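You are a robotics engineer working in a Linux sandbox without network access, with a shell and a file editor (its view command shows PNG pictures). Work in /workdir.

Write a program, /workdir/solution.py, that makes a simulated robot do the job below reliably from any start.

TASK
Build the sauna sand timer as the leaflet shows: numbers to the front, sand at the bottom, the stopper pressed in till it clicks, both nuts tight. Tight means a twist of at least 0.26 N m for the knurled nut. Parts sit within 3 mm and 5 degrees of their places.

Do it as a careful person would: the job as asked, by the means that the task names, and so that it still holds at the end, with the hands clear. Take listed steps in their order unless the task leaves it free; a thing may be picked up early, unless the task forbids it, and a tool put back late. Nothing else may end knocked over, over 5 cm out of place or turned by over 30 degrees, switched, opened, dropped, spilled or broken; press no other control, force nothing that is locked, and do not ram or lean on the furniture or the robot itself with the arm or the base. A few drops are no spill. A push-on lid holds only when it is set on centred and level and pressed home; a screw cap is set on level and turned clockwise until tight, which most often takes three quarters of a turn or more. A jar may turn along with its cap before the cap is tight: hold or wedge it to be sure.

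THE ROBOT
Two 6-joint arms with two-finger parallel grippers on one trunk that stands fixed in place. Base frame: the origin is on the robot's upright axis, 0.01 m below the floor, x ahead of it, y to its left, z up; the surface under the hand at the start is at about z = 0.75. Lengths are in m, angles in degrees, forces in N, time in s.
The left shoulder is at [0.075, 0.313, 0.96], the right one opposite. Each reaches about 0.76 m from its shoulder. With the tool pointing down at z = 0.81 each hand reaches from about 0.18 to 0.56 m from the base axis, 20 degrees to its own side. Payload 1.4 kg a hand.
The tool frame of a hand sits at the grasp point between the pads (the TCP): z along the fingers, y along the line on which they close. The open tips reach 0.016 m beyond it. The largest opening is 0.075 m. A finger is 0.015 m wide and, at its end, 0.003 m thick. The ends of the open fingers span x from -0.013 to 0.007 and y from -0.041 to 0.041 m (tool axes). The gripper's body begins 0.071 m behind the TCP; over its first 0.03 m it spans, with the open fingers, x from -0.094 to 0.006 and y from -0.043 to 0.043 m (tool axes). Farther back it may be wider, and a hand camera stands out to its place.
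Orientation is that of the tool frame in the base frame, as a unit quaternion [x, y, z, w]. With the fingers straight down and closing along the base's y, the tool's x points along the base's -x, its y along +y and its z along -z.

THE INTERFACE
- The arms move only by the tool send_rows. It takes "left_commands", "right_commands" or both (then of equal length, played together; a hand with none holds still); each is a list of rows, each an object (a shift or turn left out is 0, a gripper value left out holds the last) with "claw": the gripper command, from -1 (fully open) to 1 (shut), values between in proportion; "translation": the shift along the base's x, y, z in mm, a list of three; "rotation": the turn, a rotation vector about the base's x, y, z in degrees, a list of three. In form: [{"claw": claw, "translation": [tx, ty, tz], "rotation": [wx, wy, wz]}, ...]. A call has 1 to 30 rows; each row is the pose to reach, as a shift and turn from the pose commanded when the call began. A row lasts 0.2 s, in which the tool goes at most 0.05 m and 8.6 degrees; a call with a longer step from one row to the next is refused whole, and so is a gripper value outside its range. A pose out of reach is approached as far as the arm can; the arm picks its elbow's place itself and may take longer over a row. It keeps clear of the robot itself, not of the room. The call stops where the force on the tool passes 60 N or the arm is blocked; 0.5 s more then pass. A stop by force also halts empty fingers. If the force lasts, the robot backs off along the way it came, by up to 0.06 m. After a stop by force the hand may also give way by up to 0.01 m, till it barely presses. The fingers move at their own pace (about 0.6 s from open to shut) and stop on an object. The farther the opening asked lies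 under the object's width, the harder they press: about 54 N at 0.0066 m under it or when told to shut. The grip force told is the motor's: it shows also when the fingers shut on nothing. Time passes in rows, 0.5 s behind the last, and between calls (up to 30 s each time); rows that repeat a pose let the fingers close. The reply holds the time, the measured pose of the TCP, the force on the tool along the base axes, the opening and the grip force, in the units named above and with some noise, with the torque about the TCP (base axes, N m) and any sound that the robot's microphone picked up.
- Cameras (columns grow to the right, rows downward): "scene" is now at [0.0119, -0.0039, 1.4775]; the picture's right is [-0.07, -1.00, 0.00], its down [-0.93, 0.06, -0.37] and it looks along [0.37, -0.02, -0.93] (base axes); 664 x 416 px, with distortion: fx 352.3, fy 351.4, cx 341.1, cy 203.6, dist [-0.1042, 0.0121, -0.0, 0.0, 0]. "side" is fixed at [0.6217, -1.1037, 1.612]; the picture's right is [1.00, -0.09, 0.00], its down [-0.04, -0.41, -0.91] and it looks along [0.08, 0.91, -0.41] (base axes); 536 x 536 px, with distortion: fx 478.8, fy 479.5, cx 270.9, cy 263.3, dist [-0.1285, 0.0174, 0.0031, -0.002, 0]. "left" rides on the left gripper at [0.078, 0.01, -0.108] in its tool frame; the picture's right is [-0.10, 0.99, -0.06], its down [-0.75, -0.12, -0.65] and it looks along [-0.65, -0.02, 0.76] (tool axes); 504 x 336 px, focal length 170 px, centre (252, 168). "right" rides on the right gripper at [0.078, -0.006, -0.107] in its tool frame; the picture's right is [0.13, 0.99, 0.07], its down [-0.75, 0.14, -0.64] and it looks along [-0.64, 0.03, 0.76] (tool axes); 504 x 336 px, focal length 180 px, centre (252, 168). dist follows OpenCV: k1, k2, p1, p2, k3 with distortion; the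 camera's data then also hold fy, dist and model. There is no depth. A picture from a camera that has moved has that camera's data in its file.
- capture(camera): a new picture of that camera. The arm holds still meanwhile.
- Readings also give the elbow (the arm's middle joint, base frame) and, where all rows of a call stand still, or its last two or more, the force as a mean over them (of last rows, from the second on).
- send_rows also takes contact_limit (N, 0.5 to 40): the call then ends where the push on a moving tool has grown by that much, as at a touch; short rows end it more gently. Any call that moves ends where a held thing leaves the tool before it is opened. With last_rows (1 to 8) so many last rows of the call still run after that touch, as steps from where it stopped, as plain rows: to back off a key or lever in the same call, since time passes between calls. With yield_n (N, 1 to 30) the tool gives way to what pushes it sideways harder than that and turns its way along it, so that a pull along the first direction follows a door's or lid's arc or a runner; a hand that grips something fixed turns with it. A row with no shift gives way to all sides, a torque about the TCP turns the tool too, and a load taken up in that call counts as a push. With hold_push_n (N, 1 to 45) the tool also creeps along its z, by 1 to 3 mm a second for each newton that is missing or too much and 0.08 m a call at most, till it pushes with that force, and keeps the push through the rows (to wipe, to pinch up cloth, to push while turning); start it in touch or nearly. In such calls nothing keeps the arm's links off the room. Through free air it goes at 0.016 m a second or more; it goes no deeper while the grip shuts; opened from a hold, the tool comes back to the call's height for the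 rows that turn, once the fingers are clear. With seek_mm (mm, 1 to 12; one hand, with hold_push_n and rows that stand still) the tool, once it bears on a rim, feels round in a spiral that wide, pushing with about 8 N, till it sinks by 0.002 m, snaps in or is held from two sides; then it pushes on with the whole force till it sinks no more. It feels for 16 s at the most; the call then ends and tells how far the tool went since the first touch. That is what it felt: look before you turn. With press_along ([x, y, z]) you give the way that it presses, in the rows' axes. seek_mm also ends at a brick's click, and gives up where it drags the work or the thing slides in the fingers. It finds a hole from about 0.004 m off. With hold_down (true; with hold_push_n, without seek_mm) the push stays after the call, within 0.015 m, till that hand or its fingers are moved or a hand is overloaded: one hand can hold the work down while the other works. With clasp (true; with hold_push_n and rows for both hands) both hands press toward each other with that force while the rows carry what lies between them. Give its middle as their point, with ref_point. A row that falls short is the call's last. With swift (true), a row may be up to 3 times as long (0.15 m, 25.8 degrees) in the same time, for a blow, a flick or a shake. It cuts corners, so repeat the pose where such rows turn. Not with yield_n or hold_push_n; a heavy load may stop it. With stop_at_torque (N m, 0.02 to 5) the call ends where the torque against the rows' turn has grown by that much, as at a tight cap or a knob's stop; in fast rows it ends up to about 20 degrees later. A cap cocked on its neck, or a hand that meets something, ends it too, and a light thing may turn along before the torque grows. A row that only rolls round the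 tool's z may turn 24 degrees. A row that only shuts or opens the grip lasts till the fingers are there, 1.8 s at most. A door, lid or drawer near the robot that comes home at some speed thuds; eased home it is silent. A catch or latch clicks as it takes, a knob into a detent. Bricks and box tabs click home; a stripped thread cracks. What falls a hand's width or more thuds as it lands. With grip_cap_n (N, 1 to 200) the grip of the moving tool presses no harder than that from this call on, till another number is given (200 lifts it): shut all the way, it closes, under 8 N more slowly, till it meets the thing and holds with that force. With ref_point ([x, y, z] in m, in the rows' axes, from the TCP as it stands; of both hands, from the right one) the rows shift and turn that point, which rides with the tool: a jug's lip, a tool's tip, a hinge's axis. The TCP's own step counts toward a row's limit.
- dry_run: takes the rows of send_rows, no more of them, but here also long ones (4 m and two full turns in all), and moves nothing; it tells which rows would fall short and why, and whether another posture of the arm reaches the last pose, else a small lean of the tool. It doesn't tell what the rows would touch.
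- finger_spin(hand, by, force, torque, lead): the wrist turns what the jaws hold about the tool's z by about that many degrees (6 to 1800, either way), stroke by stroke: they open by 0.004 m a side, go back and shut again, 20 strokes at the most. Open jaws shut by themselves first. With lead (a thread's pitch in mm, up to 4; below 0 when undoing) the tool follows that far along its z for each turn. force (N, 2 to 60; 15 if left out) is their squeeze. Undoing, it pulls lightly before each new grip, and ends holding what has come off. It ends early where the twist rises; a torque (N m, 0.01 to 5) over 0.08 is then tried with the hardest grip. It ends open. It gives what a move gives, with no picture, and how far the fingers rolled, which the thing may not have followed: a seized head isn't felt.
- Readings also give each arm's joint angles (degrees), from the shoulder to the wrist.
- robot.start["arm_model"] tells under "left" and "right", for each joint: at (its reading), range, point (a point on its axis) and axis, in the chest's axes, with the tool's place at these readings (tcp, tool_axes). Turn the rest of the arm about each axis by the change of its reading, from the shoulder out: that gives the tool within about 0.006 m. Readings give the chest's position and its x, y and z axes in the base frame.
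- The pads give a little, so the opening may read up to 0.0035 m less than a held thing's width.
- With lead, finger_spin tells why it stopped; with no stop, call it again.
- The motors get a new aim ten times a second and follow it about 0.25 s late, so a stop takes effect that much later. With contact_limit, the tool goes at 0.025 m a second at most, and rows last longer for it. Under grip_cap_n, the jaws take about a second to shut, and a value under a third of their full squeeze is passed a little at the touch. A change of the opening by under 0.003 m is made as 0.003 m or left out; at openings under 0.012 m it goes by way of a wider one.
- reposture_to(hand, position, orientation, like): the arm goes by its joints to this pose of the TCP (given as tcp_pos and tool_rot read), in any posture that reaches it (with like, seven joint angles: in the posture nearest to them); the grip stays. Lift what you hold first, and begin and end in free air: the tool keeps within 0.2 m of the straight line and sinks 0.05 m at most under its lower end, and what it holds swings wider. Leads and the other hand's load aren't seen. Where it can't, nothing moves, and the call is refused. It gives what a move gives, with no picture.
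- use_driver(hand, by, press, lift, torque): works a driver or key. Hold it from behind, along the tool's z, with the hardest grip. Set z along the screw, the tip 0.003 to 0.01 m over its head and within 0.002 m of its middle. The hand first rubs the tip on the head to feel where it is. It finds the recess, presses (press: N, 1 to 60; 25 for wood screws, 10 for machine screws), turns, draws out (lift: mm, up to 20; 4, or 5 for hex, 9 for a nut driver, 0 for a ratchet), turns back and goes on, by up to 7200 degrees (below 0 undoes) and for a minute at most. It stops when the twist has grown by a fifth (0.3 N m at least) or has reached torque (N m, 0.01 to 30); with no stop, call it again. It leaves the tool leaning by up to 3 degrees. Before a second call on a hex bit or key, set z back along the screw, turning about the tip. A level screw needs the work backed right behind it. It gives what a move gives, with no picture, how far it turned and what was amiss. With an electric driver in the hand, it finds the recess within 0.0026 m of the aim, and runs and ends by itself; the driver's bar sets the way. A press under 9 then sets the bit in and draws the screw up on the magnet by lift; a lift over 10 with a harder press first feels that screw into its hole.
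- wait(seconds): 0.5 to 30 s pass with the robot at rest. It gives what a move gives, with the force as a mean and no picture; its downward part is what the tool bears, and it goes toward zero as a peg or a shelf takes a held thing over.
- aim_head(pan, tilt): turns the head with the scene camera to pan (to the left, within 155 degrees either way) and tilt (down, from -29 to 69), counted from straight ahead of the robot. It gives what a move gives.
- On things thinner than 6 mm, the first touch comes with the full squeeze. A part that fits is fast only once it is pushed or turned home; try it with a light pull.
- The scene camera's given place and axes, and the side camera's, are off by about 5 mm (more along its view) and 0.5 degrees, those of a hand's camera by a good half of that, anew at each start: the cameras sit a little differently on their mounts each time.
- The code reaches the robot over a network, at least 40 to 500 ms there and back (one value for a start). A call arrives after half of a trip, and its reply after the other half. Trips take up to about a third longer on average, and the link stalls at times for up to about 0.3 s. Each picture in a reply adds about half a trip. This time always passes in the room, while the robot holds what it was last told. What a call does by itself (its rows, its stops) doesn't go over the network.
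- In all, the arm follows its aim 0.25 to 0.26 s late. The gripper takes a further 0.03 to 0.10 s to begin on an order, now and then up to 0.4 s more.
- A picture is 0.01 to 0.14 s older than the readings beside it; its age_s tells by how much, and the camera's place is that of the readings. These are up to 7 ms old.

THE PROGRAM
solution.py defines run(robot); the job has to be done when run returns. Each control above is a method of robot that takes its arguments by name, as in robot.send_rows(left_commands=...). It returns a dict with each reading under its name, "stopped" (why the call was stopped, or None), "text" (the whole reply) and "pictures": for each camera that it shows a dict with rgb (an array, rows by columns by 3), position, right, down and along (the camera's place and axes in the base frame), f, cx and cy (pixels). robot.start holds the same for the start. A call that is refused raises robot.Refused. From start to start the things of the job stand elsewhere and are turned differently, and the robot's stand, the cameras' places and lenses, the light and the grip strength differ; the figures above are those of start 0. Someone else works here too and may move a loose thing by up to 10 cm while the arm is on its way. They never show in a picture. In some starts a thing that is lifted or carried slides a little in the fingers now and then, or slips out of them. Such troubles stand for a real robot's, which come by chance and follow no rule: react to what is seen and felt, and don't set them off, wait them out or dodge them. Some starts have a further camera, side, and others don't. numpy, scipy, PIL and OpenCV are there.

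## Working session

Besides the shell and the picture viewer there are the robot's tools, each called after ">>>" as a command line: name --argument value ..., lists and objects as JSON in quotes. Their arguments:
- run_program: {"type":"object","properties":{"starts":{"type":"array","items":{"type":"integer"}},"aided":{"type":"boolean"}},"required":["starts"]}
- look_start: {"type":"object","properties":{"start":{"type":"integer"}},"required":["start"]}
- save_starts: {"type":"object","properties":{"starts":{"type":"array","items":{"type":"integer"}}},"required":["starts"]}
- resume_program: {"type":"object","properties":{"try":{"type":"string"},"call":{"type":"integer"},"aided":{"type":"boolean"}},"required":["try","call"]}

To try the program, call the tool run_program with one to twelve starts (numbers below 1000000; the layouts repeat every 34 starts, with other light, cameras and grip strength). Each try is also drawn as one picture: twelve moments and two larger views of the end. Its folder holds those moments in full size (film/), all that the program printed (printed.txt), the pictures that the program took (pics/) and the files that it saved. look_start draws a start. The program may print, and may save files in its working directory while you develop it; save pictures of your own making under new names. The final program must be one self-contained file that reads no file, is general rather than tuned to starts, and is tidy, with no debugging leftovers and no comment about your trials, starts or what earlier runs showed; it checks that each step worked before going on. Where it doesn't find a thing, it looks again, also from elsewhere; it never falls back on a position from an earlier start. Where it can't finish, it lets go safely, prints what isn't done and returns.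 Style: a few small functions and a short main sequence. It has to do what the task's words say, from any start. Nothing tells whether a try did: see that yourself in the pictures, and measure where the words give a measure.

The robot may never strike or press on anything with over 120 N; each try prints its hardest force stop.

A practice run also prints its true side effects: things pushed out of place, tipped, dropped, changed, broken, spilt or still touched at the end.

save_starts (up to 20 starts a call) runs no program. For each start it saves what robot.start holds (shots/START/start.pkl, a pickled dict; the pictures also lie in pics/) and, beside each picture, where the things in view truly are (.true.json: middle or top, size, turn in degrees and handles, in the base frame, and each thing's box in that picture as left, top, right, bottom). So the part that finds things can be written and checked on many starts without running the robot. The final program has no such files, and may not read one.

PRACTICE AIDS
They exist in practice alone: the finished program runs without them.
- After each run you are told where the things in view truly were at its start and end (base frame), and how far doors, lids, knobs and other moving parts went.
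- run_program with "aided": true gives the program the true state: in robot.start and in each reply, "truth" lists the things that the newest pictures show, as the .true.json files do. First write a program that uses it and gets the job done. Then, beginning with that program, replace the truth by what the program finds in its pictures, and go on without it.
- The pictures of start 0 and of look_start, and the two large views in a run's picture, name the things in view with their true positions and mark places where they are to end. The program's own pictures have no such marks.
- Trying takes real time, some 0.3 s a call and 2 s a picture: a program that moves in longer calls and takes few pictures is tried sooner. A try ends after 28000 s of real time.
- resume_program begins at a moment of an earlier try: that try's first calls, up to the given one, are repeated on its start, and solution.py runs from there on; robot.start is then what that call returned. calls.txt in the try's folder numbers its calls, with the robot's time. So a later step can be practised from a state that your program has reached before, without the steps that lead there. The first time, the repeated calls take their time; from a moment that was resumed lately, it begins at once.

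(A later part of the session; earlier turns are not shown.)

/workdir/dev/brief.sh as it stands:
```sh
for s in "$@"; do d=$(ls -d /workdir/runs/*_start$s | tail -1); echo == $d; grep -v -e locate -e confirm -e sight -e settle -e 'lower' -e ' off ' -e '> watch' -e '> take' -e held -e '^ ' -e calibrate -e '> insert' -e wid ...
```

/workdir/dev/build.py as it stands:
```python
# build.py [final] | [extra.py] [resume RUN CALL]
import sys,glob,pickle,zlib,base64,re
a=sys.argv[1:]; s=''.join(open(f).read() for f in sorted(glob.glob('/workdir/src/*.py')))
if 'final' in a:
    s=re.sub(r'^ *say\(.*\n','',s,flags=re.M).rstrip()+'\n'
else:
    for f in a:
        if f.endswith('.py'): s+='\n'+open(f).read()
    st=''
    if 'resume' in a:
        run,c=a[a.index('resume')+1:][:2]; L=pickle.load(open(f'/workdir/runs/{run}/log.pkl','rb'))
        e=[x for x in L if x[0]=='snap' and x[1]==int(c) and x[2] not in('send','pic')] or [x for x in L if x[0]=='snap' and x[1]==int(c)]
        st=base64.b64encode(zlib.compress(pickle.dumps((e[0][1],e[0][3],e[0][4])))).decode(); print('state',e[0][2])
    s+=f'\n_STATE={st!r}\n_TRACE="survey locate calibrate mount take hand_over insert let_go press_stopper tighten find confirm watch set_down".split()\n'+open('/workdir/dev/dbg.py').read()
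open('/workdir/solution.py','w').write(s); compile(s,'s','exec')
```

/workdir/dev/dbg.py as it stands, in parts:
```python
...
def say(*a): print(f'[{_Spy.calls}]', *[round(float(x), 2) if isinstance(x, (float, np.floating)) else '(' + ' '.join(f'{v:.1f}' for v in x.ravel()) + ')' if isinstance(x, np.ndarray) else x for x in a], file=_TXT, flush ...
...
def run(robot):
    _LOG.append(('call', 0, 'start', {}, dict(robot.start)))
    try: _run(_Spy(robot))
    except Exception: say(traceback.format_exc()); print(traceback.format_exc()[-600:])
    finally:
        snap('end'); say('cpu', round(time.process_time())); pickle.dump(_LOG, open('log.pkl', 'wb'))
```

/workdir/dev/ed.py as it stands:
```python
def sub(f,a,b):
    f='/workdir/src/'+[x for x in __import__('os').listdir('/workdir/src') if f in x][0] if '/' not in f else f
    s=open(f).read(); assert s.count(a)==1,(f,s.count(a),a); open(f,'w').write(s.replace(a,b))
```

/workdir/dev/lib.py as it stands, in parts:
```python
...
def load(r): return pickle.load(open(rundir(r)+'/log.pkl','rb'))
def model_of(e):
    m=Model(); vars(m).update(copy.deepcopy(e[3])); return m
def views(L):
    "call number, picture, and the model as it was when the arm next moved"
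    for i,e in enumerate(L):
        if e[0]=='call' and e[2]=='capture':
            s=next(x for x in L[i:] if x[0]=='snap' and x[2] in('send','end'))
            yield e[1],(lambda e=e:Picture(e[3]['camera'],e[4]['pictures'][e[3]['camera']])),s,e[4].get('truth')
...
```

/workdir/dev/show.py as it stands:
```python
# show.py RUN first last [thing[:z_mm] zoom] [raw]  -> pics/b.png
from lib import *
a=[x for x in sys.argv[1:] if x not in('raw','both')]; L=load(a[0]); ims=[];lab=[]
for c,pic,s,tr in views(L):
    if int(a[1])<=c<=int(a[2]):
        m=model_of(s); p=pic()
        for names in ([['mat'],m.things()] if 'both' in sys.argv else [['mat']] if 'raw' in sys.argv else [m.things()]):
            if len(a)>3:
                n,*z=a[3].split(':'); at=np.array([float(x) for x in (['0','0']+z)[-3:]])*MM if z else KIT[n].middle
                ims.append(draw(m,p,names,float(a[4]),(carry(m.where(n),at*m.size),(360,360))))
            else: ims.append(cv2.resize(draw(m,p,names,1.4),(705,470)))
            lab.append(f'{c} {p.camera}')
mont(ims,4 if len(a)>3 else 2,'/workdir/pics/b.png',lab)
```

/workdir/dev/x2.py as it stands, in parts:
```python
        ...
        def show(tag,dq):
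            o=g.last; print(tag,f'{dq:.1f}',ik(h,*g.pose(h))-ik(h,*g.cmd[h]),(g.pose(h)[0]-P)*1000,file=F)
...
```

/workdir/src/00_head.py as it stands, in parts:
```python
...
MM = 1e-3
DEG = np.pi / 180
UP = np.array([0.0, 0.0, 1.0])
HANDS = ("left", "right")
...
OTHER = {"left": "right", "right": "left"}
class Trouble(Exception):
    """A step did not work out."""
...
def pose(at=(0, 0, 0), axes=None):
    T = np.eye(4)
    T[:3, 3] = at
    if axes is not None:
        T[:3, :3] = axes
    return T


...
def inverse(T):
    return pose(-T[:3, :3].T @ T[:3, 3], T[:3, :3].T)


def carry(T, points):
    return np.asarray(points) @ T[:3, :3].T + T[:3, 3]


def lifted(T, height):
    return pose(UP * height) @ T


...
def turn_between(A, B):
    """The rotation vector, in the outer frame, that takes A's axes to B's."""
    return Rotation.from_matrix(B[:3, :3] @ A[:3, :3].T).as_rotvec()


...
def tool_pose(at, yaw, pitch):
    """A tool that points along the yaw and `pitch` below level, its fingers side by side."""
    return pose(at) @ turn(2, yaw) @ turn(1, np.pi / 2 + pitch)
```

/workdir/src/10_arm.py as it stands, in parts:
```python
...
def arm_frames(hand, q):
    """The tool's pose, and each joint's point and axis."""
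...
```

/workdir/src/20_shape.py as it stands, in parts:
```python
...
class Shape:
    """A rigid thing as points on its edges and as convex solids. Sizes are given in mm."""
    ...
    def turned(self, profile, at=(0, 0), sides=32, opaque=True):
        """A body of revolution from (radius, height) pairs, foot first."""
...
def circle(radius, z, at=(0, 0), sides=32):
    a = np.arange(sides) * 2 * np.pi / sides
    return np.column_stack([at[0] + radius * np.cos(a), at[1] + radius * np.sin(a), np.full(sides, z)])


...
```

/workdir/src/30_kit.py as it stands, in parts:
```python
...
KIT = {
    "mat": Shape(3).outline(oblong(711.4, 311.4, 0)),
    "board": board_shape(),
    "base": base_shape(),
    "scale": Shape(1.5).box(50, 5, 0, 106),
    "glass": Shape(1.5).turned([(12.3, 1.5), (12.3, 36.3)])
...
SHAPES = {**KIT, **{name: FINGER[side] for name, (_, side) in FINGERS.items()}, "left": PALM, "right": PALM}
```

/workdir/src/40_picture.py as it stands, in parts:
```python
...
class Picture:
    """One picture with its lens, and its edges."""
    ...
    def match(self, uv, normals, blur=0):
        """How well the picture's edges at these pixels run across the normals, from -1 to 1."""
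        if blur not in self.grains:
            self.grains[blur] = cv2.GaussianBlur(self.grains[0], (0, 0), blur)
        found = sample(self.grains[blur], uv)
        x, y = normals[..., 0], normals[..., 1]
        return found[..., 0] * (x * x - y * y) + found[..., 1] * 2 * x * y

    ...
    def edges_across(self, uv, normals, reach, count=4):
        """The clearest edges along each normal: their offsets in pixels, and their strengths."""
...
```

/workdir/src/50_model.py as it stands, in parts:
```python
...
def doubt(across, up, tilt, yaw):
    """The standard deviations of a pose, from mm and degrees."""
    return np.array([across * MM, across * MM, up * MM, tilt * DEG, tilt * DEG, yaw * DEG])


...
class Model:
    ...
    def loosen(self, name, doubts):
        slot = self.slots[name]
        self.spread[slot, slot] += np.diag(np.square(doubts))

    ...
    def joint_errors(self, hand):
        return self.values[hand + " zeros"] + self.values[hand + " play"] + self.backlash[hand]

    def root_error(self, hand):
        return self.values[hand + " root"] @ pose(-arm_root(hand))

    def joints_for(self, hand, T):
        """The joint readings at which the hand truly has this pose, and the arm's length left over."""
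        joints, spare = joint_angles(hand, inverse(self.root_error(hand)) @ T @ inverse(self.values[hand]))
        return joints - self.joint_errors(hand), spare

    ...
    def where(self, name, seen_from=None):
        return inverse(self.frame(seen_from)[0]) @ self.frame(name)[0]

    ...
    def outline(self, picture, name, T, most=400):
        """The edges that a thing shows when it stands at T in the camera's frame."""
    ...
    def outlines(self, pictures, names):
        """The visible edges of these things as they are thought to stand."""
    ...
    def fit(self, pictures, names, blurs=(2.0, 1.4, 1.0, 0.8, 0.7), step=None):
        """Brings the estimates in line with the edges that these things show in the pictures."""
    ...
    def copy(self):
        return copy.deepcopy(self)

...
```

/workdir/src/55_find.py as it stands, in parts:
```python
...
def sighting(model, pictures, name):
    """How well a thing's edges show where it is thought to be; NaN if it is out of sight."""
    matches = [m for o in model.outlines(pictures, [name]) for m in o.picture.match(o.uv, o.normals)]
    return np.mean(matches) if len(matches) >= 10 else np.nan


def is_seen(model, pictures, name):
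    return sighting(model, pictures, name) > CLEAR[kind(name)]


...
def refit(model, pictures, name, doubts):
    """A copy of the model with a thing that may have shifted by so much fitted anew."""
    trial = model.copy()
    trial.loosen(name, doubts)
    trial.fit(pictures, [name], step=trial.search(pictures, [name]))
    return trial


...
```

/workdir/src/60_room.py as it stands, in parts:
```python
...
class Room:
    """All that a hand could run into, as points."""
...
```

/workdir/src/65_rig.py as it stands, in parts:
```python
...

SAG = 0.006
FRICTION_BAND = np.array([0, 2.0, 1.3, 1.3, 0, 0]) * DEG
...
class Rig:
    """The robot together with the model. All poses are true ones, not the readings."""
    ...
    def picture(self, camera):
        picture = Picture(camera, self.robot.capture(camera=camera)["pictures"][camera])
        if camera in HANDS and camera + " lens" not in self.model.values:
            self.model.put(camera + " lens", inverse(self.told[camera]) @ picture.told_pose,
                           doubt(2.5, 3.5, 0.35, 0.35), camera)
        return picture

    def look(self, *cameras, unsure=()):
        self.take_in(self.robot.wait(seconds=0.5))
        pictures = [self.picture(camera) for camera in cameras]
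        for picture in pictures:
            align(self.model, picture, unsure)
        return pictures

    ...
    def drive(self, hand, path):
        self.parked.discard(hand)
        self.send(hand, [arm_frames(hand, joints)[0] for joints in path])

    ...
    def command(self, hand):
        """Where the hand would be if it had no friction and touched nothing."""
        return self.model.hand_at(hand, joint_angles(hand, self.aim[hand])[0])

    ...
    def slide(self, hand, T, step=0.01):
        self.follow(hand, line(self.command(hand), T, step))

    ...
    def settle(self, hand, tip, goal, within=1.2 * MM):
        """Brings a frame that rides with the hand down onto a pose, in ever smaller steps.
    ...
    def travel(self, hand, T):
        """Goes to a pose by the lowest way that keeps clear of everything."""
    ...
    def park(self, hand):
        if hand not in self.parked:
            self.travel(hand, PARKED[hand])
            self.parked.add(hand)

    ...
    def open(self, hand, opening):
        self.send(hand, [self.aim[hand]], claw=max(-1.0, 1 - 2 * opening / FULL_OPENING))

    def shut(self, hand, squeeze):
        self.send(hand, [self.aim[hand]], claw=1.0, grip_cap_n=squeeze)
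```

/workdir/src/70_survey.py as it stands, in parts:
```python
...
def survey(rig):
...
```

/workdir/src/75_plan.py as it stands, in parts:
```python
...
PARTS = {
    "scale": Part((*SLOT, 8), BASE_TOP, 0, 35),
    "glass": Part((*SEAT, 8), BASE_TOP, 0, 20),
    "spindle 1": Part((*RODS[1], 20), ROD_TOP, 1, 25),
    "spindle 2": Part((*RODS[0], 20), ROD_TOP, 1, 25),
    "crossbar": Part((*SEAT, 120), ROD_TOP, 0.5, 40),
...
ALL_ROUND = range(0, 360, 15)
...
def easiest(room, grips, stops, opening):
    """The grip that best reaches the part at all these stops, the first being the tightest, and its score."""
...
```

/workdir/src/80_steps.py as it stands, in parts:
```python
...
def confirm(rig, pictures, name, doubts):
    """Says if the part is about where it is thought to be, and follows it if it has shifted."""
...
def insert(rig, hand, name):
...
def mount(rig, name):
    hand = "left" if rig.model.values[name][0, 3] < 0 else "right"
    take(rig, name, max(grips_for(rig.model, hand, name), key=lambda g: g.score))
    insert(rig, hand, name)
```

```bash
cd /workdir && sh dev/brief.sh 28
```

```text
== /workdir/runs/021_start28
[269] > mount crossbar
[320] seen (-0.3 -0.2 21.2) (0.6 0.3 0.1) (0.7 0.0 -0.4)
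[326] placed (0.5 -2.8 120.3) base (0.2 31.3 0.0)
[326] > mount stopper
[374] seen (0.2 0.0 2.8) (-0.8 0.4 0.1) (-0.8 0.4 0.5)
[379] placed (0.4 -3.0 128.2) base (0.4 32.0 0.0)
[379] > mount washer 1
[464] STUCK 11.83 (-1.8 2.4 15.0) (0.5 1.1 -0.7) (-0.8 0.0 2.8)
[502] seen (-0.2 0.0 8.8) (0.3 0.3 -0.3) (0.3 0.6 0.5)
[509] placed (-56.0 -2.9 134.0) base (-0.2 31.9 0.0)
[509] > mount washer 2
[574] STUCK 11.83 (-0.5 1.9 16.2) (0.7 -0.2 -0.0) (-1.1 -0.3 1.8)
[628] STUCK 11.83 (-1.4 3.1 16.3) (0.9 0.4 -0.4) (-0.5 0.2 1.7)
[649] STUCK 11.83 (-0.9 1.5 15.9) (0.6 -0.5 -0.5) (-0.6 -0.7 2.6)
[674] STUCK 11.83 (-1.0 1.8 15.9) (1.0 0.2 -0.2) (-0.9 -0.4 2.9)
[708] STUCK 11.83 (-1.4 2.8 13.8) (1.0 0.6 -0.4) (-0.2 -0.2 1.1)
[730] STUCK 11.83 (-2.3 4.4 13.9) (1.6 0.8 -0.7) (-0.1 0.7 1.8)
[731] ! insert right washer 2 stuck
[731] ! mount washer 2 stuck
[731] Traceback (most recent call last):
<run_path>.Trouble: stuck
[731] cpu 48
```

```bash
cd /workdir/dev && export OMP_NUM_THREADS=1 OPENBLAS_NUM_THREADS=1 && awk -F'[][]' '$2>=524 && $2<=578' ../runs/021_start28/log.txt | grep -v confirm | cut -c1-120; python show.py 28 573 574 base:56:-3:146 5 both
```

```text
[524]    settle -0.58 0.8 -1.83 (-0.2 -0.3 -0.3) 3.81
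[525]    settle -0.21 0.8 -0.5 (-0.2 -0.3 -0.3) 3.81
[525] off (0.2 0.7 0.5)
[526] width 21.27 22.0 16.5
[529] sight washer 2 0.54 0.65
[529] > insert right washer 2
[530] > watch left
[535] sight washer 2 0.36 0.58
[535] held (4.4 0.3 9.4) (4.0 -4.0 26.4) (-4.5 -7.9 0.7) (-0.5 -0.8 -0.3)
[535]    settle 5.51 -1.18 -4.53 (7.7 -4.9 -0.7) -1.97
[536]    settle -5.83 1.98 -13.06 (-0.3 1.1 0.0) 5.84
[537]    settle -1.47 1.78 -3.96 (0.0 0.6 0.1) 4.19
[538]    settle -0.85 1.16 -1.79 (0.0 0.6 0.1) 4.52
[539]    settle -0.93 1.11 -1.39 (0.0 0.6 0.1) 5.43
[540]    settle 0.26 -0.53 -0.22 (0.1 0.4 0.3) 5.37
[543] sight washer 2 0.49 0.49
[543] held (4.4 0.3 9.4) (0.8 0.2 22.2) (0.9 0.5 -0.5) (-0.2 -0.5 0.9)
[543]    settle 0.3 -0.79 -5.38 (-0.4 0.9 0.5) 5.37
[544]    settle -0.02 -1.24 -3.22 (-0.4 1.0 0.6) 6.43
[545]    settle 0.12 -1.16 0.37 (-0.5 1.0 0.5) 4.94
[546]    settle -0.59 -1.09 0.16 (-0.6 1.1 0.5) 5.12
[547]    settle -0.33 -0.77 -0.04 (-0.6 1.1 0.5) 5.31
[548]    settle -0.36 0.35 -0.16 (-0.8 1.0 0.2) 5.41
[551] sight washer 2 0.5 0.43
[551] held (4.4 0.3 9.4) (-0.9 -0.6 17.0) (1.0 1.1 -0.2) (0.1 0.5 0.5)
[551]    settle -0.06 1.06 -2.21 (-1.1 1.0 0.2) 5.33
[552]    settle -0.07 1.05 -1.16 (-1.0 0.9 0.2) 5.94
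[553]    settle -0.11 1.21 -0.68 (-1.1 0.8 0.2) 6.47
[554]    settle -0.71 0.6 -1.36 (-1.1 1.1 0.4) 7.05
[555]    settle -0.83 0.59 -1.24 (-1.1 1.1 0.4) 8.07
[556]    settle -1.15 0.59 -1.29 (-1.1 1.2 0.4) 9.07
[557]    settle -1.79 0.38 -1.23 (-1.3 1.6 0.4) 9.87
[558]    settle 2.24 -1.43 -0.52 (0.4 -0.8 0.9) 5.48
[559]    settle -0.05 -1.75 -4.54 (0.4 0.0 0.6) 5.15
[560]    settle 0.55 -0.93 -0.6 (0.3 0.0 0.3) 4.04
[561]    settle 0.72 -0.56 -0.7 (0.2 0.0 0.1) 4.13
[562]    settle 0.72 -0.56 -0.59 (0.2 0.0 0.1) 4.02
[563]    settle 0.25 1.85 -1.27 (-0.3 -0.1 -0.6) 4.67
[564]    settle 0.36 1.69 -0.88 (-0.3 -0.1 -0.5) 5.37
[565]    settle -0.37 1.34 -1.06 (-0.2 0.0 -0.5) 5.68
[566]    settle -0.39 0.05 -0.73 (-0.0 0.2 -0.2) 6.27
[569] sight washer 2 0.59 0.49
[569] held (4.5 0.3 9.3) (0.3 -0.0 15.7) (0.0 -0.3 0.1) (0.4 -1.1 1.8)
[569]    settle 0.19 -0.26 -0.9 (0.3 0.0 -0.1) 6.27
[569]    lower (0.0 0.3 -7.9) 6.27 (0.4 -1.1 1.8)
[570]    lower (-0.3 0.1 -8.1) 9.35 (-0.6 -0.7 1.7)
[571]    lower (-2.2 -0.7 -8.0) 12.13 (-0.3 -0.9 3.0)
[574] STUCK 11.83 (-0.5 1.9 16.2) (0.7 -0.2 -0.0) (-1.1 -0.3 1.8)
[575]    settle -0.18 -0.52 -6.91 (0.7 0.1 -0.0) 5.28
[576]    settle 1.08 -0.65 -2.86 (0.7 -0.0 -0.0) 5.38
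[577]    settle 0.29 -0.68 -0.61 (0.7 -0.0 -0.0) 5.08
```

View /workdir/pics/b.png

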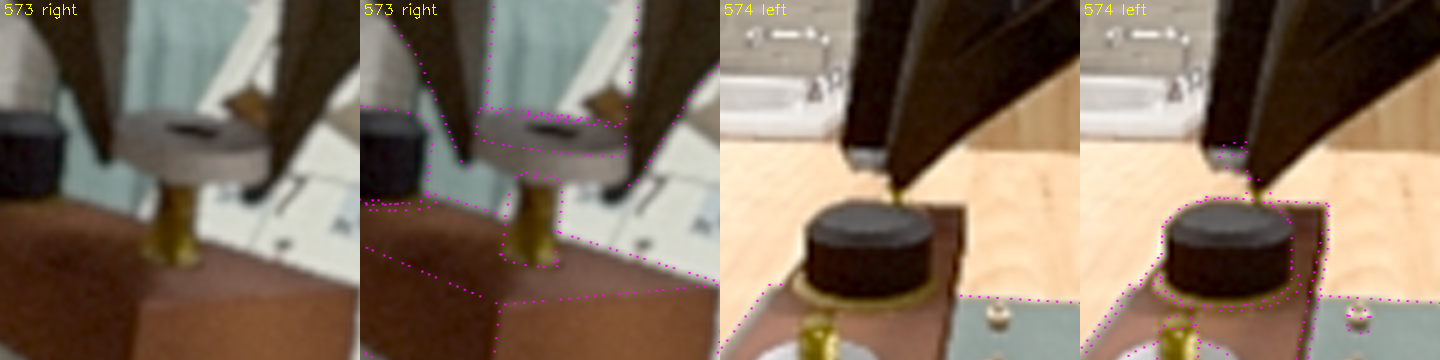

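```bash
cd /workdir/dev && export OMP_NUM_THREADS=1 OPENBLAS_NUM_THREADS=1 && awk -F'[][]' '$2>=379 && $2<=524' ../runs/021_start28/log.txt | grep -e sight -e held -e width | cut -c1-120; python show.py 28 510 535 "washer 2" 6 both
```

```text
[379] sight stopper 0.81 0.81
[386] sight washer 1 0.67 0.68
[392] sight washer 1 0.68 0.69
[395] width 21.27 21.7 16.3
[398] sight washer 1 0.56 0.56
[405] sight washer 1 0.59 0.63
[405] held (5.4 0.1 12.8) (4.1 1.4 36.5) (0.0 0.1 -0.4) (-0.4 0.7 0.2)
[411] sight washer 1 0.65 0.64
[411] held (5.5 0.1 12.7) (1.3 0.5 21.2) (-0.6 0.2 -0.1) (0.2 0.4 0.0)
[416] sight washer 1 0.55 0.64
[416] held (5.1 0.0 9.9) (1.1 -1.8 17.5) (-10.0 -12.4 0.5) (0.2 -0.9 0.1)
[436] sight washer 1 0.56 0.46
[436] held (5.3 0.1 10.0) (1.3 -1.2 14.9) (-1.4 0.6 -0.3) (0.5 -0.3 0.3)
[459] sight washer 1 0.6 0.56
[459] held (5.3 0.1 10.0) (-0.5 0.2 15.4) (0.1 0.0 -0.3) (-0.3 -1.1 1.6)
[469] sight washer 1 0.27 0.44
[469] held (5.6 0.1 9.9) (2.6 -0.8 20.6) (-1.0 -0.3 -1.0) (0.3 0.2 0.0)
[477] sight washer 1 0.34 0.52
[477] held (6.3 0.0 14.4) (-2.1 2.6 13.9) (-3.1 -1.8 -0.5) (0.0 0.1 0.8)
[490] sight washer 1 0.37 0.21
[490] held (6.3 0.0 14.3) (0.5 -0.7 13.0) (0.3 0.3 -0.4) (0.0 -0.1 0.4)
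[497] sight washer 1 0.44 0.41
[497] held (6.4 -0.0 14.2) (0.3 -0.5 13.7) (0.3 0.2 -0.4) (-0.4 0.1 -0.4)
[509] sight washer 1 0.44 0.42
[516] sight washer 2 0.67 0.68
[522] sight washer 2 0.68 0.69
```

View /workdir/pics/b.png

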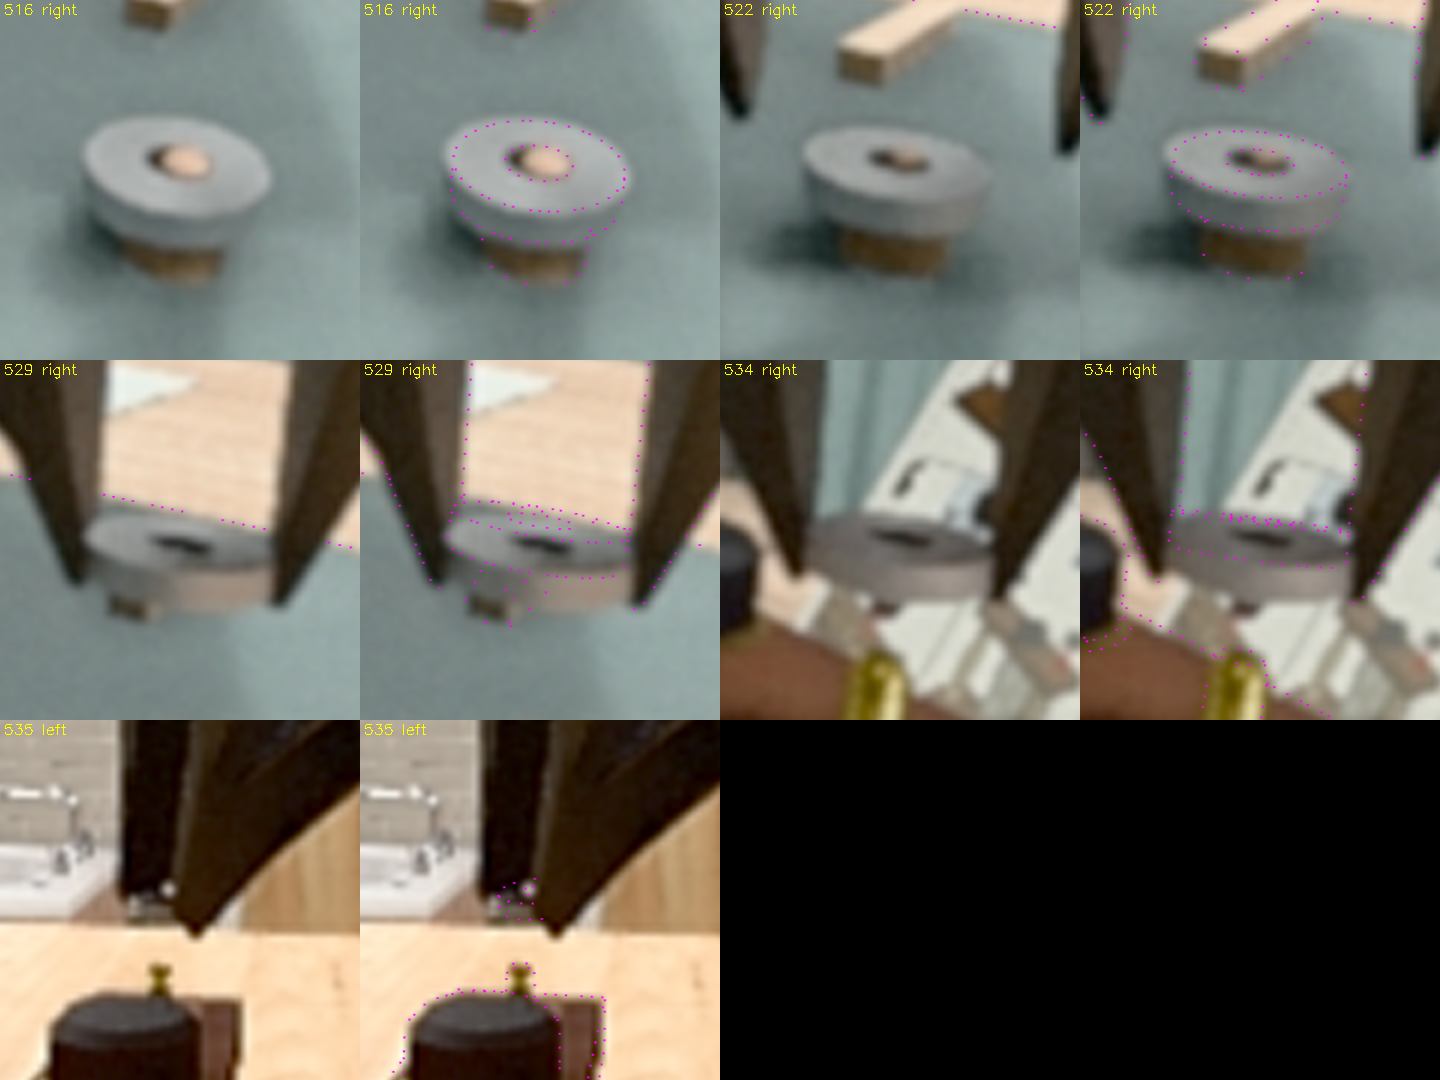

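```bash
cd /workdir/dev && export OMP_NUM_THREADS=1 OPENBLAS_NUM_THREADS=1 && cat > /tmp/a.py <<'EOF'
import sys; sys.path.insert(0,'/workdir/dev')
from lib import *
import json
L=load('021_start28')
for t in json.load(open(glob.glob('/workdir/shots/28/pics/*scene*true.json')[0])) : print(t) if 'washer' in str(t) or 'nut' in str(t) or 'stopper' in str(t) or 'crossbar' in str(t) else 0
V={c:(p(),model_of(s)) for c,p,s,_ in views(L) if c in (386,392,516,522)}
print(V[386][1].size)
for r in (11.15,11.5,11.8,12.0,12.3):
  for h in (3.6,4.0,4.3,4.6,5):
    out=[]
    for c,(p,m) in V.items():
        n='washer 1' if c<500 else 'washer 2'
        KIT[n]=SHAPES[n]=Shape(1.2).turned([(r,0),(r,h)]).outline(circle(4.4,h))
        t=m.copy(); t.loosen(n,doubt(.4,.2,0,0)); t.fit([p],[n],(1.,.7))
        o=t.outlines([p],[n])[0]; off,st=p.edges_across(o.uv,o.normals,1.5,1); ok=st[:,0]>.05
        out+= [sighting(t,[p],n),np.sqrt(np.mean(off[ok]**2))]
    print(r,h,np.round(out,2),np.round(np.mean(out[::2]),3),np.round(np.mean(out[1::2]),3))
EOF
python /tmp/a.py
```

```text
0.953913507027749
11.15 3.6 [0.63 0.77 0.64 0.71 0.59 0.85 0.63 0.87] 0.622 0.799
11.15 4.0 [0.65 0.75 0.66 0.54 0.64 0.78 0.66 0.74] 0.655 0.7
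11.15 4.3 [0.68 0.74 0.67 0.46 0.66 0.72 0.68 0.61] 0.673 0.632
11.15 4.6 [0.7  0.66 0.69 0.43 0.67 0.68 0.7  0.53] 0.688 0.575
11.15 5 [0.69 0.69 0.68 0.45 0.68 0.65 0.71 0.52] 0.688 0.578
11.5 3.6 [0.65 0.67 0.65 0.62 0.67 0.7  0.64 0.73] 0.651 0.68
11.5 4.0 [0.69 0.62 0.69 0.47 0.69 0.58 0.69 0.6 ] 0.691 0.564
11.5 4.3 [0.7  0.52 0.7  0.39 0.7  0.5  0.7  0.46] 0.699 0.469
11.5 4.6 [0.72 0.56 0.69 0.39 0.71 0.45 0.71 0.46] 0.705 0.464
11.5 5 [0.72 0.53 0.67 0.47 0.72 0.46 0.69 0.44] 0.699 0.476
11.8 3.6 [0.72 0.57 0.68 0.54 0.68 0.59 0.7  0.62] 0.696 0.582
11.8 4.0 [0.72 0.5  0.71 0.42 0.72 0.41 0.72 0.48] 0.716 0.452
11.8 4.3 [0.73 0.49 0.7  0.39 0.71 0.37 0.73 0.38] 0.719 0.406
11.8 4.6 [0.73 0.42 0.69 0.4  0.73 0.36 0.7  0.39] 0.711 0.391
11.8 5 [0.73 0.52 0.69 0.51 0.71 0.4  0.72 0.43] 0.713 0.464
12.0 3.6 [0.74 0.55 0.69 0.53 0.71 0.54 0.67 0.61] 0.701 0.558
12.0 4.0 [0.76 0.47 0.69 0.41 0.72 0.4  0.7  0.46] 0.718 0.438
12.0 4.3 [0.75 0.48 0.71 0.39 0.74 0.33 0.72 0.37] 0.73 0.391
12.0 4.6 [0.74 0.44 0.69 0.45 0.75 0.35 0.7  0.38] 0.719 0.405
12.0 5 [0.73 0.56 0.67 0.58 0.72 0.42 0.69 0.46] 0.704 0.505
12.3 3.6 [0.73 0.59 0.69 0.55 0.71 0.52 0.69 0.6 ] 0.706 0.566
12.3 4.0 [0.73 0.53 0.69 0.47 0.75 0.42 0.69 0.46] 0.713 0.47
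12.3 4.3 [0.74 0.5  0.67 0.5  0.75 0.38 0.68 0.44] 0.709 0.454
12.3 4.6 [0.74 0.56 0.66 0.57 0.73 0.45 0.67 0.48] 0.7 0.517
12.3 5 [0.71 0.64 0.63 0.71 0.72 0.55 0.66 0.58] 0.681 0.62
```

```bash
cd /workdir/dev && export OMP_NUM_THREADS=1 OPENBLAS_NUM_THREADS=1 && cat > t_conf.py <<'EOF'
from lib import *
def support(model,pictures,name):
    s=n=0
    for o in model.outlines(pictures,[name]):
        w=1/np.exp(-((o.uv[:,None]-o.uv)**2).sum(2)/(2*1.5**2)).sum(1); s+=(w*o.picture.match(o.uv,o.normals)).sum(); n+=w.sum()
    return s,n
for r in sys.argv[1:]:
    L=load(r); pics=[]
    for e in L:
        if e[0]=='call':
            pics=pics+[e] if e[2]=='capture' else []
        elif e[2].startswith('confirm'):
            n=e[2][8:]; m=model_of(e); P=[Picture(x[3]['camera'],x[4]['pictures'][x[3]['camera']]) for x in pics]
            t=refit(m,P,n,doubt(3,3,4,2)); d=np.linalg.norm(carry(t.values[n],KIT[n].corners)-carry(m.values[n],KIT[n].corners),axis=1).max()
            if d>2e-3 and 'spindle' not in n and 'glass' not in n or np.linalg.norm((t.values[n]-m.values[n])[:3,3])>.002: print(e[1],n,m.parents[n],round(d*1000,1),np.round([sighting(m,P,n),sighting(t,P,n)],2),np.round(support(m,P,n),1),np.round(support(t,P,n),1))
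EOF
python t_conf.py 021_start28 019_start28 019_start29
```

```text
332 stopper board 4.9 [0.64 0.7 ] [27.1 42.3] [27.7 37.5]
345 stopper right 3.0 [0.55 0.63] [19.3 35.8] [22.1 35. ]
351 stopper right 6.3 [0.43 0.45] [26.8 61. ] [29.2 63.9]
364 stopper right 5.4 [0.37 0.38] [23.6 66.3] [26.9 66.3]
368 stopper right 2.4 [0.38 0.4 ] [24.6 66.7] [25.5 64.2]
386 washer 1 board 6.5 [0.67 0.75] [23.7 34.2] [26.7 35.8]
392 washer 1 board 2.8 [0.68 0.72] [22.1 31.7] [23.5 31.7]
398 washer 1 right 5.5 [0.56 0.56] [16.4 29.9] [10.1 17.6]
405 washer 1 right 2.2 [0.59 0.63] [22.5 37.1] [22.5 34.7]
416 washer 1 right 5.5 [0.55 0.64] [19.8 36.5] [11.6 22.8]
436 washer 1 right 3.1 [0.56 0.46] [ 9.4 23.2] [10.5 23. ]
459 washer 1 right 3.2 [0.6  0.56] [10.6 22.9] [11.8 24.2]
469 washer 1 right 3.8 [0.27 0.44] [ 6.4 22.6] [14.1 29.3]
477 washer 1 right 5.2 [0.34 0.52] [ 5.  23.5] [12.5 26.8]
490 washer 1 right 3.3 [0.37 0.21] [ 9.8 26.7] [ 4.5 22.7]
497 washer 1 right 3.5 [0.44 0.41] [11.7 26.5] [ 7.6 24.8]
509 washer 1 base 4.4 [0.44 0.59] [18.4 40.2] [15.  27.4]
516 washer 2 board 5.3 [0.67 0.72] [23.4 34.1] [26.  35.5]
522 washer 2 board 2.7 [0.68 0.71] [22.2 31.6] [23.7 32.1]
529 washer 2 right 5.4 [0.54 0.65] [16.1 30.3] [16.4 25.1]
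535 washer 2 right 2.1 [0.36 0.58] [ 9.2 28.3] [11.9 24. ]
551 washer 2 right 2.0 [0.5  0.43] [10.6 23.4] [ 7.8 23. ]
569 washer 2 right 4.3 [0.59 0.49] [11.2 23.3] [10.3 24. ]
634 washer 2 right 2.9 [0.49 0.48] [ 8.3 22.5] [ 9.2 23.2]
639 washer 2 right 5.4 [0.44 0.37] [ 7.2 22.6] [ 8.5 24.5]
644 washer 2 right 4.1 [0.41 0.38] [ 6.2 22.9] [ 8.1 24.3]
656 washer 2 right 6.1 [0.46 0.47] [ 7.8 22.5] [11.2 24.5]
661 washer 2 right 3.9 [0.44 0.4 ] [ 7.1 22.8] [ 8.4 24. ]
669 washer 2 right 2.3 [0.46 0.41] [ 7.2 22.7] [ 8.  23.7]
681 washer 2 right 3.9 [0.49 0.59] [10.9 22.1] [18.8 29.9]
694 washer 2 right 7.8 [0.53 0.43] [16.7 32.4] [11.1 24.7]
701 washer 2 right 2.7 [0.56 0.55] [18.  32.6] [18.1 32.2]
714 washer 2 right 2.7 [0.52 0.58] [15.6 32.5] [17.7 31. ]
720 washer 2 right 5.3 [0.54 0.55] [16.5 31.9] [10.5 23.8]
724 washer 2 right 2.7 [0.57 0.53] [17.6 32.3] [17.3 31.9]
21 scale board 8.0 [0.63 0.69] [36.2 57.8] [37.5 54.8]
28 scale board 2.4 [0.68 0.67] [39.7 60. ] [39.2 60.4]
48 scale left 6.5 [0.45 0.63] [ 54.1 128.1] [ 76.3 125.4]
104 scale base 3.0 [0.62 0.58] [ 75.2 121.3] [ 67.5 115. ]
109 glass board 4.9 [0.59 0.61] [44.  75.7] [44.3 73.3]
21 scale board 3.5 [0.7  0.74] [36.9 53.4] [37.8 52.6]
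28 scale board 4.7 [0.73 0.67] [39.6 56.9] [37.  59.4]
40 scale left 4.6 [0.6 0.7] [ 59.1 101.9] [67.3 98.1]
64 scale left 2.7 [0.59 0.56] [ 64.4 112.7] [ 60.3 113.2]
158 scale left 2.3 [0.57 0.56] [ 61.5 112.8] [ 60.6 113.6]
165 scale left 3.4 [0.6  0.55] [ 65. 113.] [ 64.5 121.5]
203 scale left 2.2 [0.58 0.56] [ 63.2 112.7] [ 60.9 113.6]
```

```bash
cd /workdir/dev && export OMP_NUM_THREADS=1 OPENBLAS_NUM_THREADS=1 && python - <<'EOF'
from ed import sub
sub('kit','[(11.15, 0), (11.15, 4.3)]','[(12, 0), (12, 4.3)]')
sub('plan','((0, 0, 7), 22.3, ALL_ROUND)','((0, 0, 7), 24, ALL_ROUND)')
sub('find','''def sighting(model, pictures, name):
    """How well a thing's edges show where it is thought to be; NaN if it is out of sight."""
    matches = [m for o in model.outlines(pictures, [name]) for m in o.picture.match(o.uv, o.normals)]
    return np.mean(matches) if len(matches) >= 10 else np.nan
''','''def edge_lengths(model, pictures, name):
    """How much of a thing's outline the pictures bear out, and how much of it should show."""
    found = expected = 0
    for o in model.outlines(pictures, [name]):
        shares = 1 / np.exp(-0.5 * ((o.uv[:, None] - o.uv) ** 2).sum(2) / 1.5 ** 2).sum(1)
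        found, expected = found + shares @ o.picture.match(o.uv, o.normals), expected + shares.sum()
    return found, expected


def sighting(model, pictures, name):
    """How well a thing's edges show where it is thought to be; NaN if it is out of sight."""
    found, expected = edge_lengths(model, pictures, name)
    return found / expected if expected > 4 else np.nan
''')
sub('steps','''    if is_seen(trial, pictures, name) and not sighting(trial, pictures, name) < sighting(model, pictures, name) + 0.08:
''','''    if edge_lengths(trial, pictures, name)[0] > 1.15 * edge_lengths(model, pictures, name)[0] + 1 and is_seen(trial, pictures, name):
        say('SHIFTED', name, (trial.values[name] - model.values[name])[:3, 3] / MM, turn_between(model.values[name], trial.values[name]) / DEG)
''')
EOF
grep -h width ../runs/019*28/log.txt ../runs/021*/log.txt; python show.py 28 330 345 stopper 5 both; cp ../pics/b.png ../pics/c.png;  python show.py 28 373 379 stopper 5 both
```

```text
[31] width 47.65 47.0 30.1
[118] width 24.79 24.0 16.6
[179] width 20.01 19.0 26.5
[229] width 20.04 18.5 21.5
[286] width 41.98 41.5 32.1
[284] width 41.98 41.3 32.7
[342] width 32.42 30.2 21.0
[395] width 21.27 21.7 16.3
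[526] width 21.27 22.0 16.5
```

View /workdir/pics/c.png

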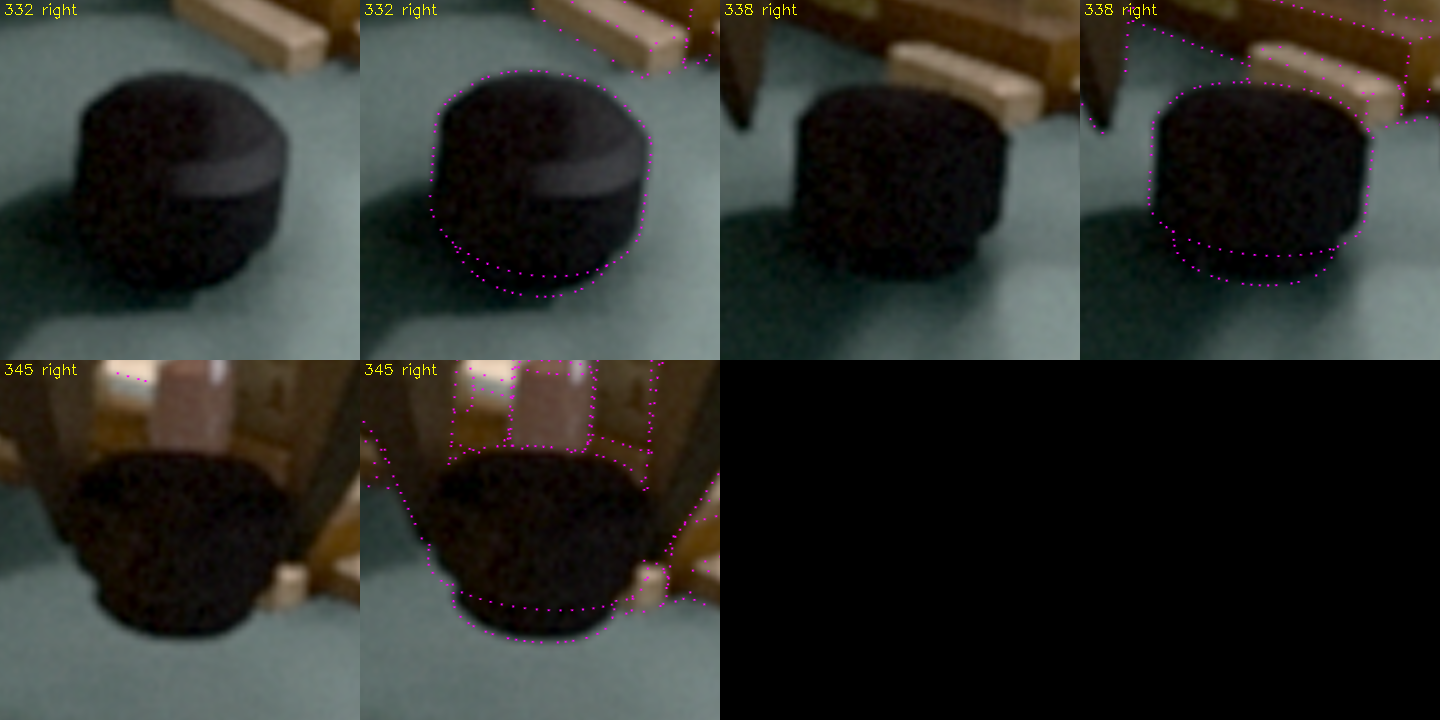

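```bash
cd /workdir && cat > src/85_finish.py <<'EOF'
# ---------------------------------------------------------------- pressing and screwing

FINGERTIP = pose((0.007, 0, 0.014))


def pressing_pose(model, spot):
    """The hand that can point down on a spot most steeply, and its pose."""
    rooms = [Room(model, hand, ignore=HANDS) for hand in HANDS]
    for pitch in range(74, 0, -4):
        poses = [tool_pose((0, 0, 0), yaw * DEG, pitch * DEG) @ inverse(FINGERTIP) for yaw in range(-90, 91, 5)]
        (score, T), hand = max(((easiest(room, poses, [lifted(spot, 0.004), lifted(spot, 0.02)], 0), room.hand)
                                for room in rooms), key=lambda way: way[0][0])
        if score > 0.5:
            return hand, spot @ T
    raise Trouble("no hand can press there")


def press_stopper(rig):
    model = rig.model

    def top():
        return pose(carry(model.where("stopper"), (0, 0, 0.023 * model.size)))

    hand, T = pressing_pose(model, top())
    rig.park(OTHER[hand])
    rig.shut(hand, 20)
    rig.travel(hand, lifted(T, 0.02))
    rig.look(hand)
    rig.settle(hand, FINGERTIP, pose(top()[:3, 3] + 0.002 * UP, T[:3, :3]))
    say(hand, model.joints[hand] / DEG)
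    joints = model.joints_for(hand, lifted(rig.command(hand), -0.002))[0]
    _, points, axes = arm_frames(hand, joints + model.joint_errors(hand))
    root = model.root_error(hand)
    levers = -np.cross(axes @ root[:3, :3].T, top()[:3, 3] - carry(root, points))[:, 2]
    say('levers', levers * 1000)
    for force in range(3, 46, 3):
        rig.drive(hand, [joints + levers * f / STIFFNESS for f in (force - 2, force - 1, force, force)])
        say(force, rig.force(hand), np.array(rig.reply[hand + '_ft_torque']) * 10, (model.where(hand) @ FINGERTIP - top())[:3, 3] / MM, turn_between(T, model.where(hand)) / DEG)
        if "click" in rig.reply["text"]:
            break
    rig.drive(hand, [joints + levers * f / STIFFNESS for f in range(force, -1, -3)])
    rig.slide(hand, lifted(T, 0.025), 0.005)
    confirm(rig, rig.look(hand), "stopper", doubt(0.5, 2, 0.5, 0))
    say('stopper', model.values["stopper"][:3, 3] / MM / model.size, model.values["crossbar"][:3, 3] / MM / model.size)


EOF
sed -i 's/^SAG = 0.006/SAG = 0.006\nSTIFFNESS = np.array([80, 78, 80, 14, 10, 10])/' src/65_rig.py
cat > dev/m1.py <<'EOF'
def run(robot):
    rig = Rig(robot)
    if 'board' not in rig.model.values: survey(rig)
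    for name in PARTS:
        if name == 'washer 1' and rig.model.parents[name] == 'board': press_stopper(rig)
        if rig.model.parents[name] in HANDS: insert(rig, rig.model.parents[name], name)
        elif rig.model.parents[name] != 'base': mount(rig, name)
        if name == 'washer 2': break
EOF
sed -i 's/e\[0\]\[1\],e\[0\]\[3\],e\[0\]\[4\]/e[-1][1],e[-1][3],e[-1][4]/; s/e\[0\]\[2\])/e[-1][2])/' dev/build.py; sed -i 's/print(traceback.format_exc()\[-600:\])/print(traceback.format_exc()[-200:])/' dev/dbg.py
python dev/build.py dev/m1.py resume 021_start28 379
```

```text
state take washer 1
```

>>> resume_program --try "021_start28" --call 379 --aided true

```text
start 28: the program ran to its end; ended at 1031 s after 167 calls; force stops 0; side effects: none; picture: runs/022_start28/film.png
truly, at the start (base frame, m): minute scale middle [0.522, 0.269, 0.808], turned -91.0 degrees; sand glass middle [0.517, 0.164, 0.813], turned -154.0 degrees; spindle middle [0.4, 0.273, 0.804], turned -122.0 degrees; spindle middle [0.384, 0.189, 0.804], turned -145.0 degrees; timer crossbar middle [0.499, -0.237, 0.77], turned 105.0 degrees; timer washer middle [0.414, -0.243, 0.766], turned -67.0 degrees; timer washer middle [0.41, -0.308, 0.766], turned 87.0 degrees; rubber stopper middle [0.353, -0.109, 0.767], turned 134.0 degrees; knurled nut middle [0.34, -0.256, 0.764], turned -21.0 degrees; knurled nut middle [0.306, -0.313, 0.764], turned -179.0 degrees; timer base middle [0.455, -0.015, 0.826], turned -93.0 degrees; sand timer kit board middle [0.423, -0.014, 0.764], turned -93.0 degrees
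truly, at the end (base frame, m): minute scale middle [0.474, -0.015, 0.814], turned -93.0 degrees; sand glass middle [0.453, -0.015, 0.819], turned -169.0 degrees; spindle middle [0.455, 0.039, 0.823], turned -149.0 degrees; spindle middle [0.45, -0.068, 0.823], turned -159.0 degrees; timer crossbar middle [0.452, -0.014, 0.877], turned -93.0 degrees; timer washer middle [0.455, 0.039, 0.886], turned -39.0 degrees; timer washer middle [0.45, -0.068, 0.886], turned 102.0 degrees; rubber stopper middle [0.452, -0.014, 0.887], turned 133.0 degrees; knurled nut middle [0.34, -0.256, 0.764], turned -21.0 degrees; knurled nut middle [0.306, -0.313, 0.764], turned -179.0 degrees; timer base middle [0.455, -0.015, 0.826], turned -93.0 degrees; sand timer kit board middle [0.423, -0.013, 0.764], turned -93.0 degrees; timer leaflet middle [0.758, 0.007, 0.877], turned -95.0 degrees
```

```bash
cd /workdir && sh dev/brief.sh 28
```

```text
== /workdir/runs/022_start28
[379] > press_stopper
[395] right (37.0 43.2 58.9 59.0 91.0 -4.5)
[395] levers (5.5 467.7 287.5 35.3 -0.3 0.2)
[396] 3 (-0.6 -0.9 7.1) (0.3 0.3 0.4) (-1.7 -0.9 2.4) (-0.0 0.2 -0.2)
[397] 6 (-1.4 -1.1 7.6) (0.2 0.3 0.3) (-1.8 -1.0 1.6) (-0.1 0.2 -0.3)
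[398] 9 (-0.4 -1.6 12.5) (0.2 0.2 0.0) (-2.0 -0.8 1.2) (-0.2 0.3 -0.3)
[399] 12 (-1.2 -1.3 13.4) (0.0 0.6 0.2) (-2.5 -1.0 0.7) (-0.2 0.3 -0.3)
[400] 15 (-2.2 -1.8 15.9) (0.3 0.6 -0.2) (-2.4 -0.9 -0.2) (-0.2 0.3 -0.3)
[401] 18 (-0.1 -0.2 21.9) (-0.2 0.9 -0.2) (-2.6 -1.0 -0.7) (-0.2 0.3 -0.2)
[402] 21 (-1.7 -1.0 22.9) (0.1 0.4 0.0) (-2.9 -1.2 -1.4) (-0.2 0.3 -0.2)
[403] 24 (-1.6 -2.1 25.2) (-0.2 0.2 -0.3) (-4.6 -2.2 -4.2) (-0.7 1.0 -0.2)
[404] TEXT ['heard: snap']
[404] 27 (-1.5 -0.5 27.9) (0.2 0.6 0.0) (-5.4 -2.7 -9.2) (-1.1 1.6 -0.2)
[405] 30 (-1.2 -0.5 29.5) (0.2 0.6 -0.1) (-6.0 -2.5 -9.7) (-1.2 1.7 -0.2)
[406] 33 (-3.3 -2.9 32.6) (0.3 0.6 0.1) (-6.7 -2.8 -10.5) (-1.3 1.8 -0.3)
[407] 36 (-1.8 -2.0 35.1) (0.5 0.5 0.0) (-6.8 -2.8 -10.9) (-1.3 1.8 -0.2)
[408] 39 (-2.3 -1.7 38.9) (0.5 0.5 0.1) (-7.6 -2.7 -11.3) (-1.4 2.0 -0.1)
[409] 42 (-3.1 -0.8 41.4) (0.3 0.3 -0.2) (-7.9 -2.9 -11.9) (-1.5 2.1 -0.1)
[410] 45 (-5.3 -1.8 42.6) (0.0 0.0 -0.2) (-8.2 -3.1 -12.7) (-1.6 2.2 -0.1)
[414] stopper (0.4 -3.1 128.1) (0.6 -2.7 120.1)
[414] > mount washer 1
[481] seen (-0.2 -0.7 7.3) (-0.1 0.2 -0.1) (-0.6 -0.5 0.6)
[490] placed (-56.1 -2.5 134.5) base (-0.4 32.1 0.0)
[490] > mount washer 2
[539] seen (0.1 0.3 9.2) (-1.0 -0.1 -0.2) (0.0 0.0 0.9)
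[546] placed (56.2 -2.5 134.4) base (-0.6 32.3 0.0)
[546] cpu 16
```

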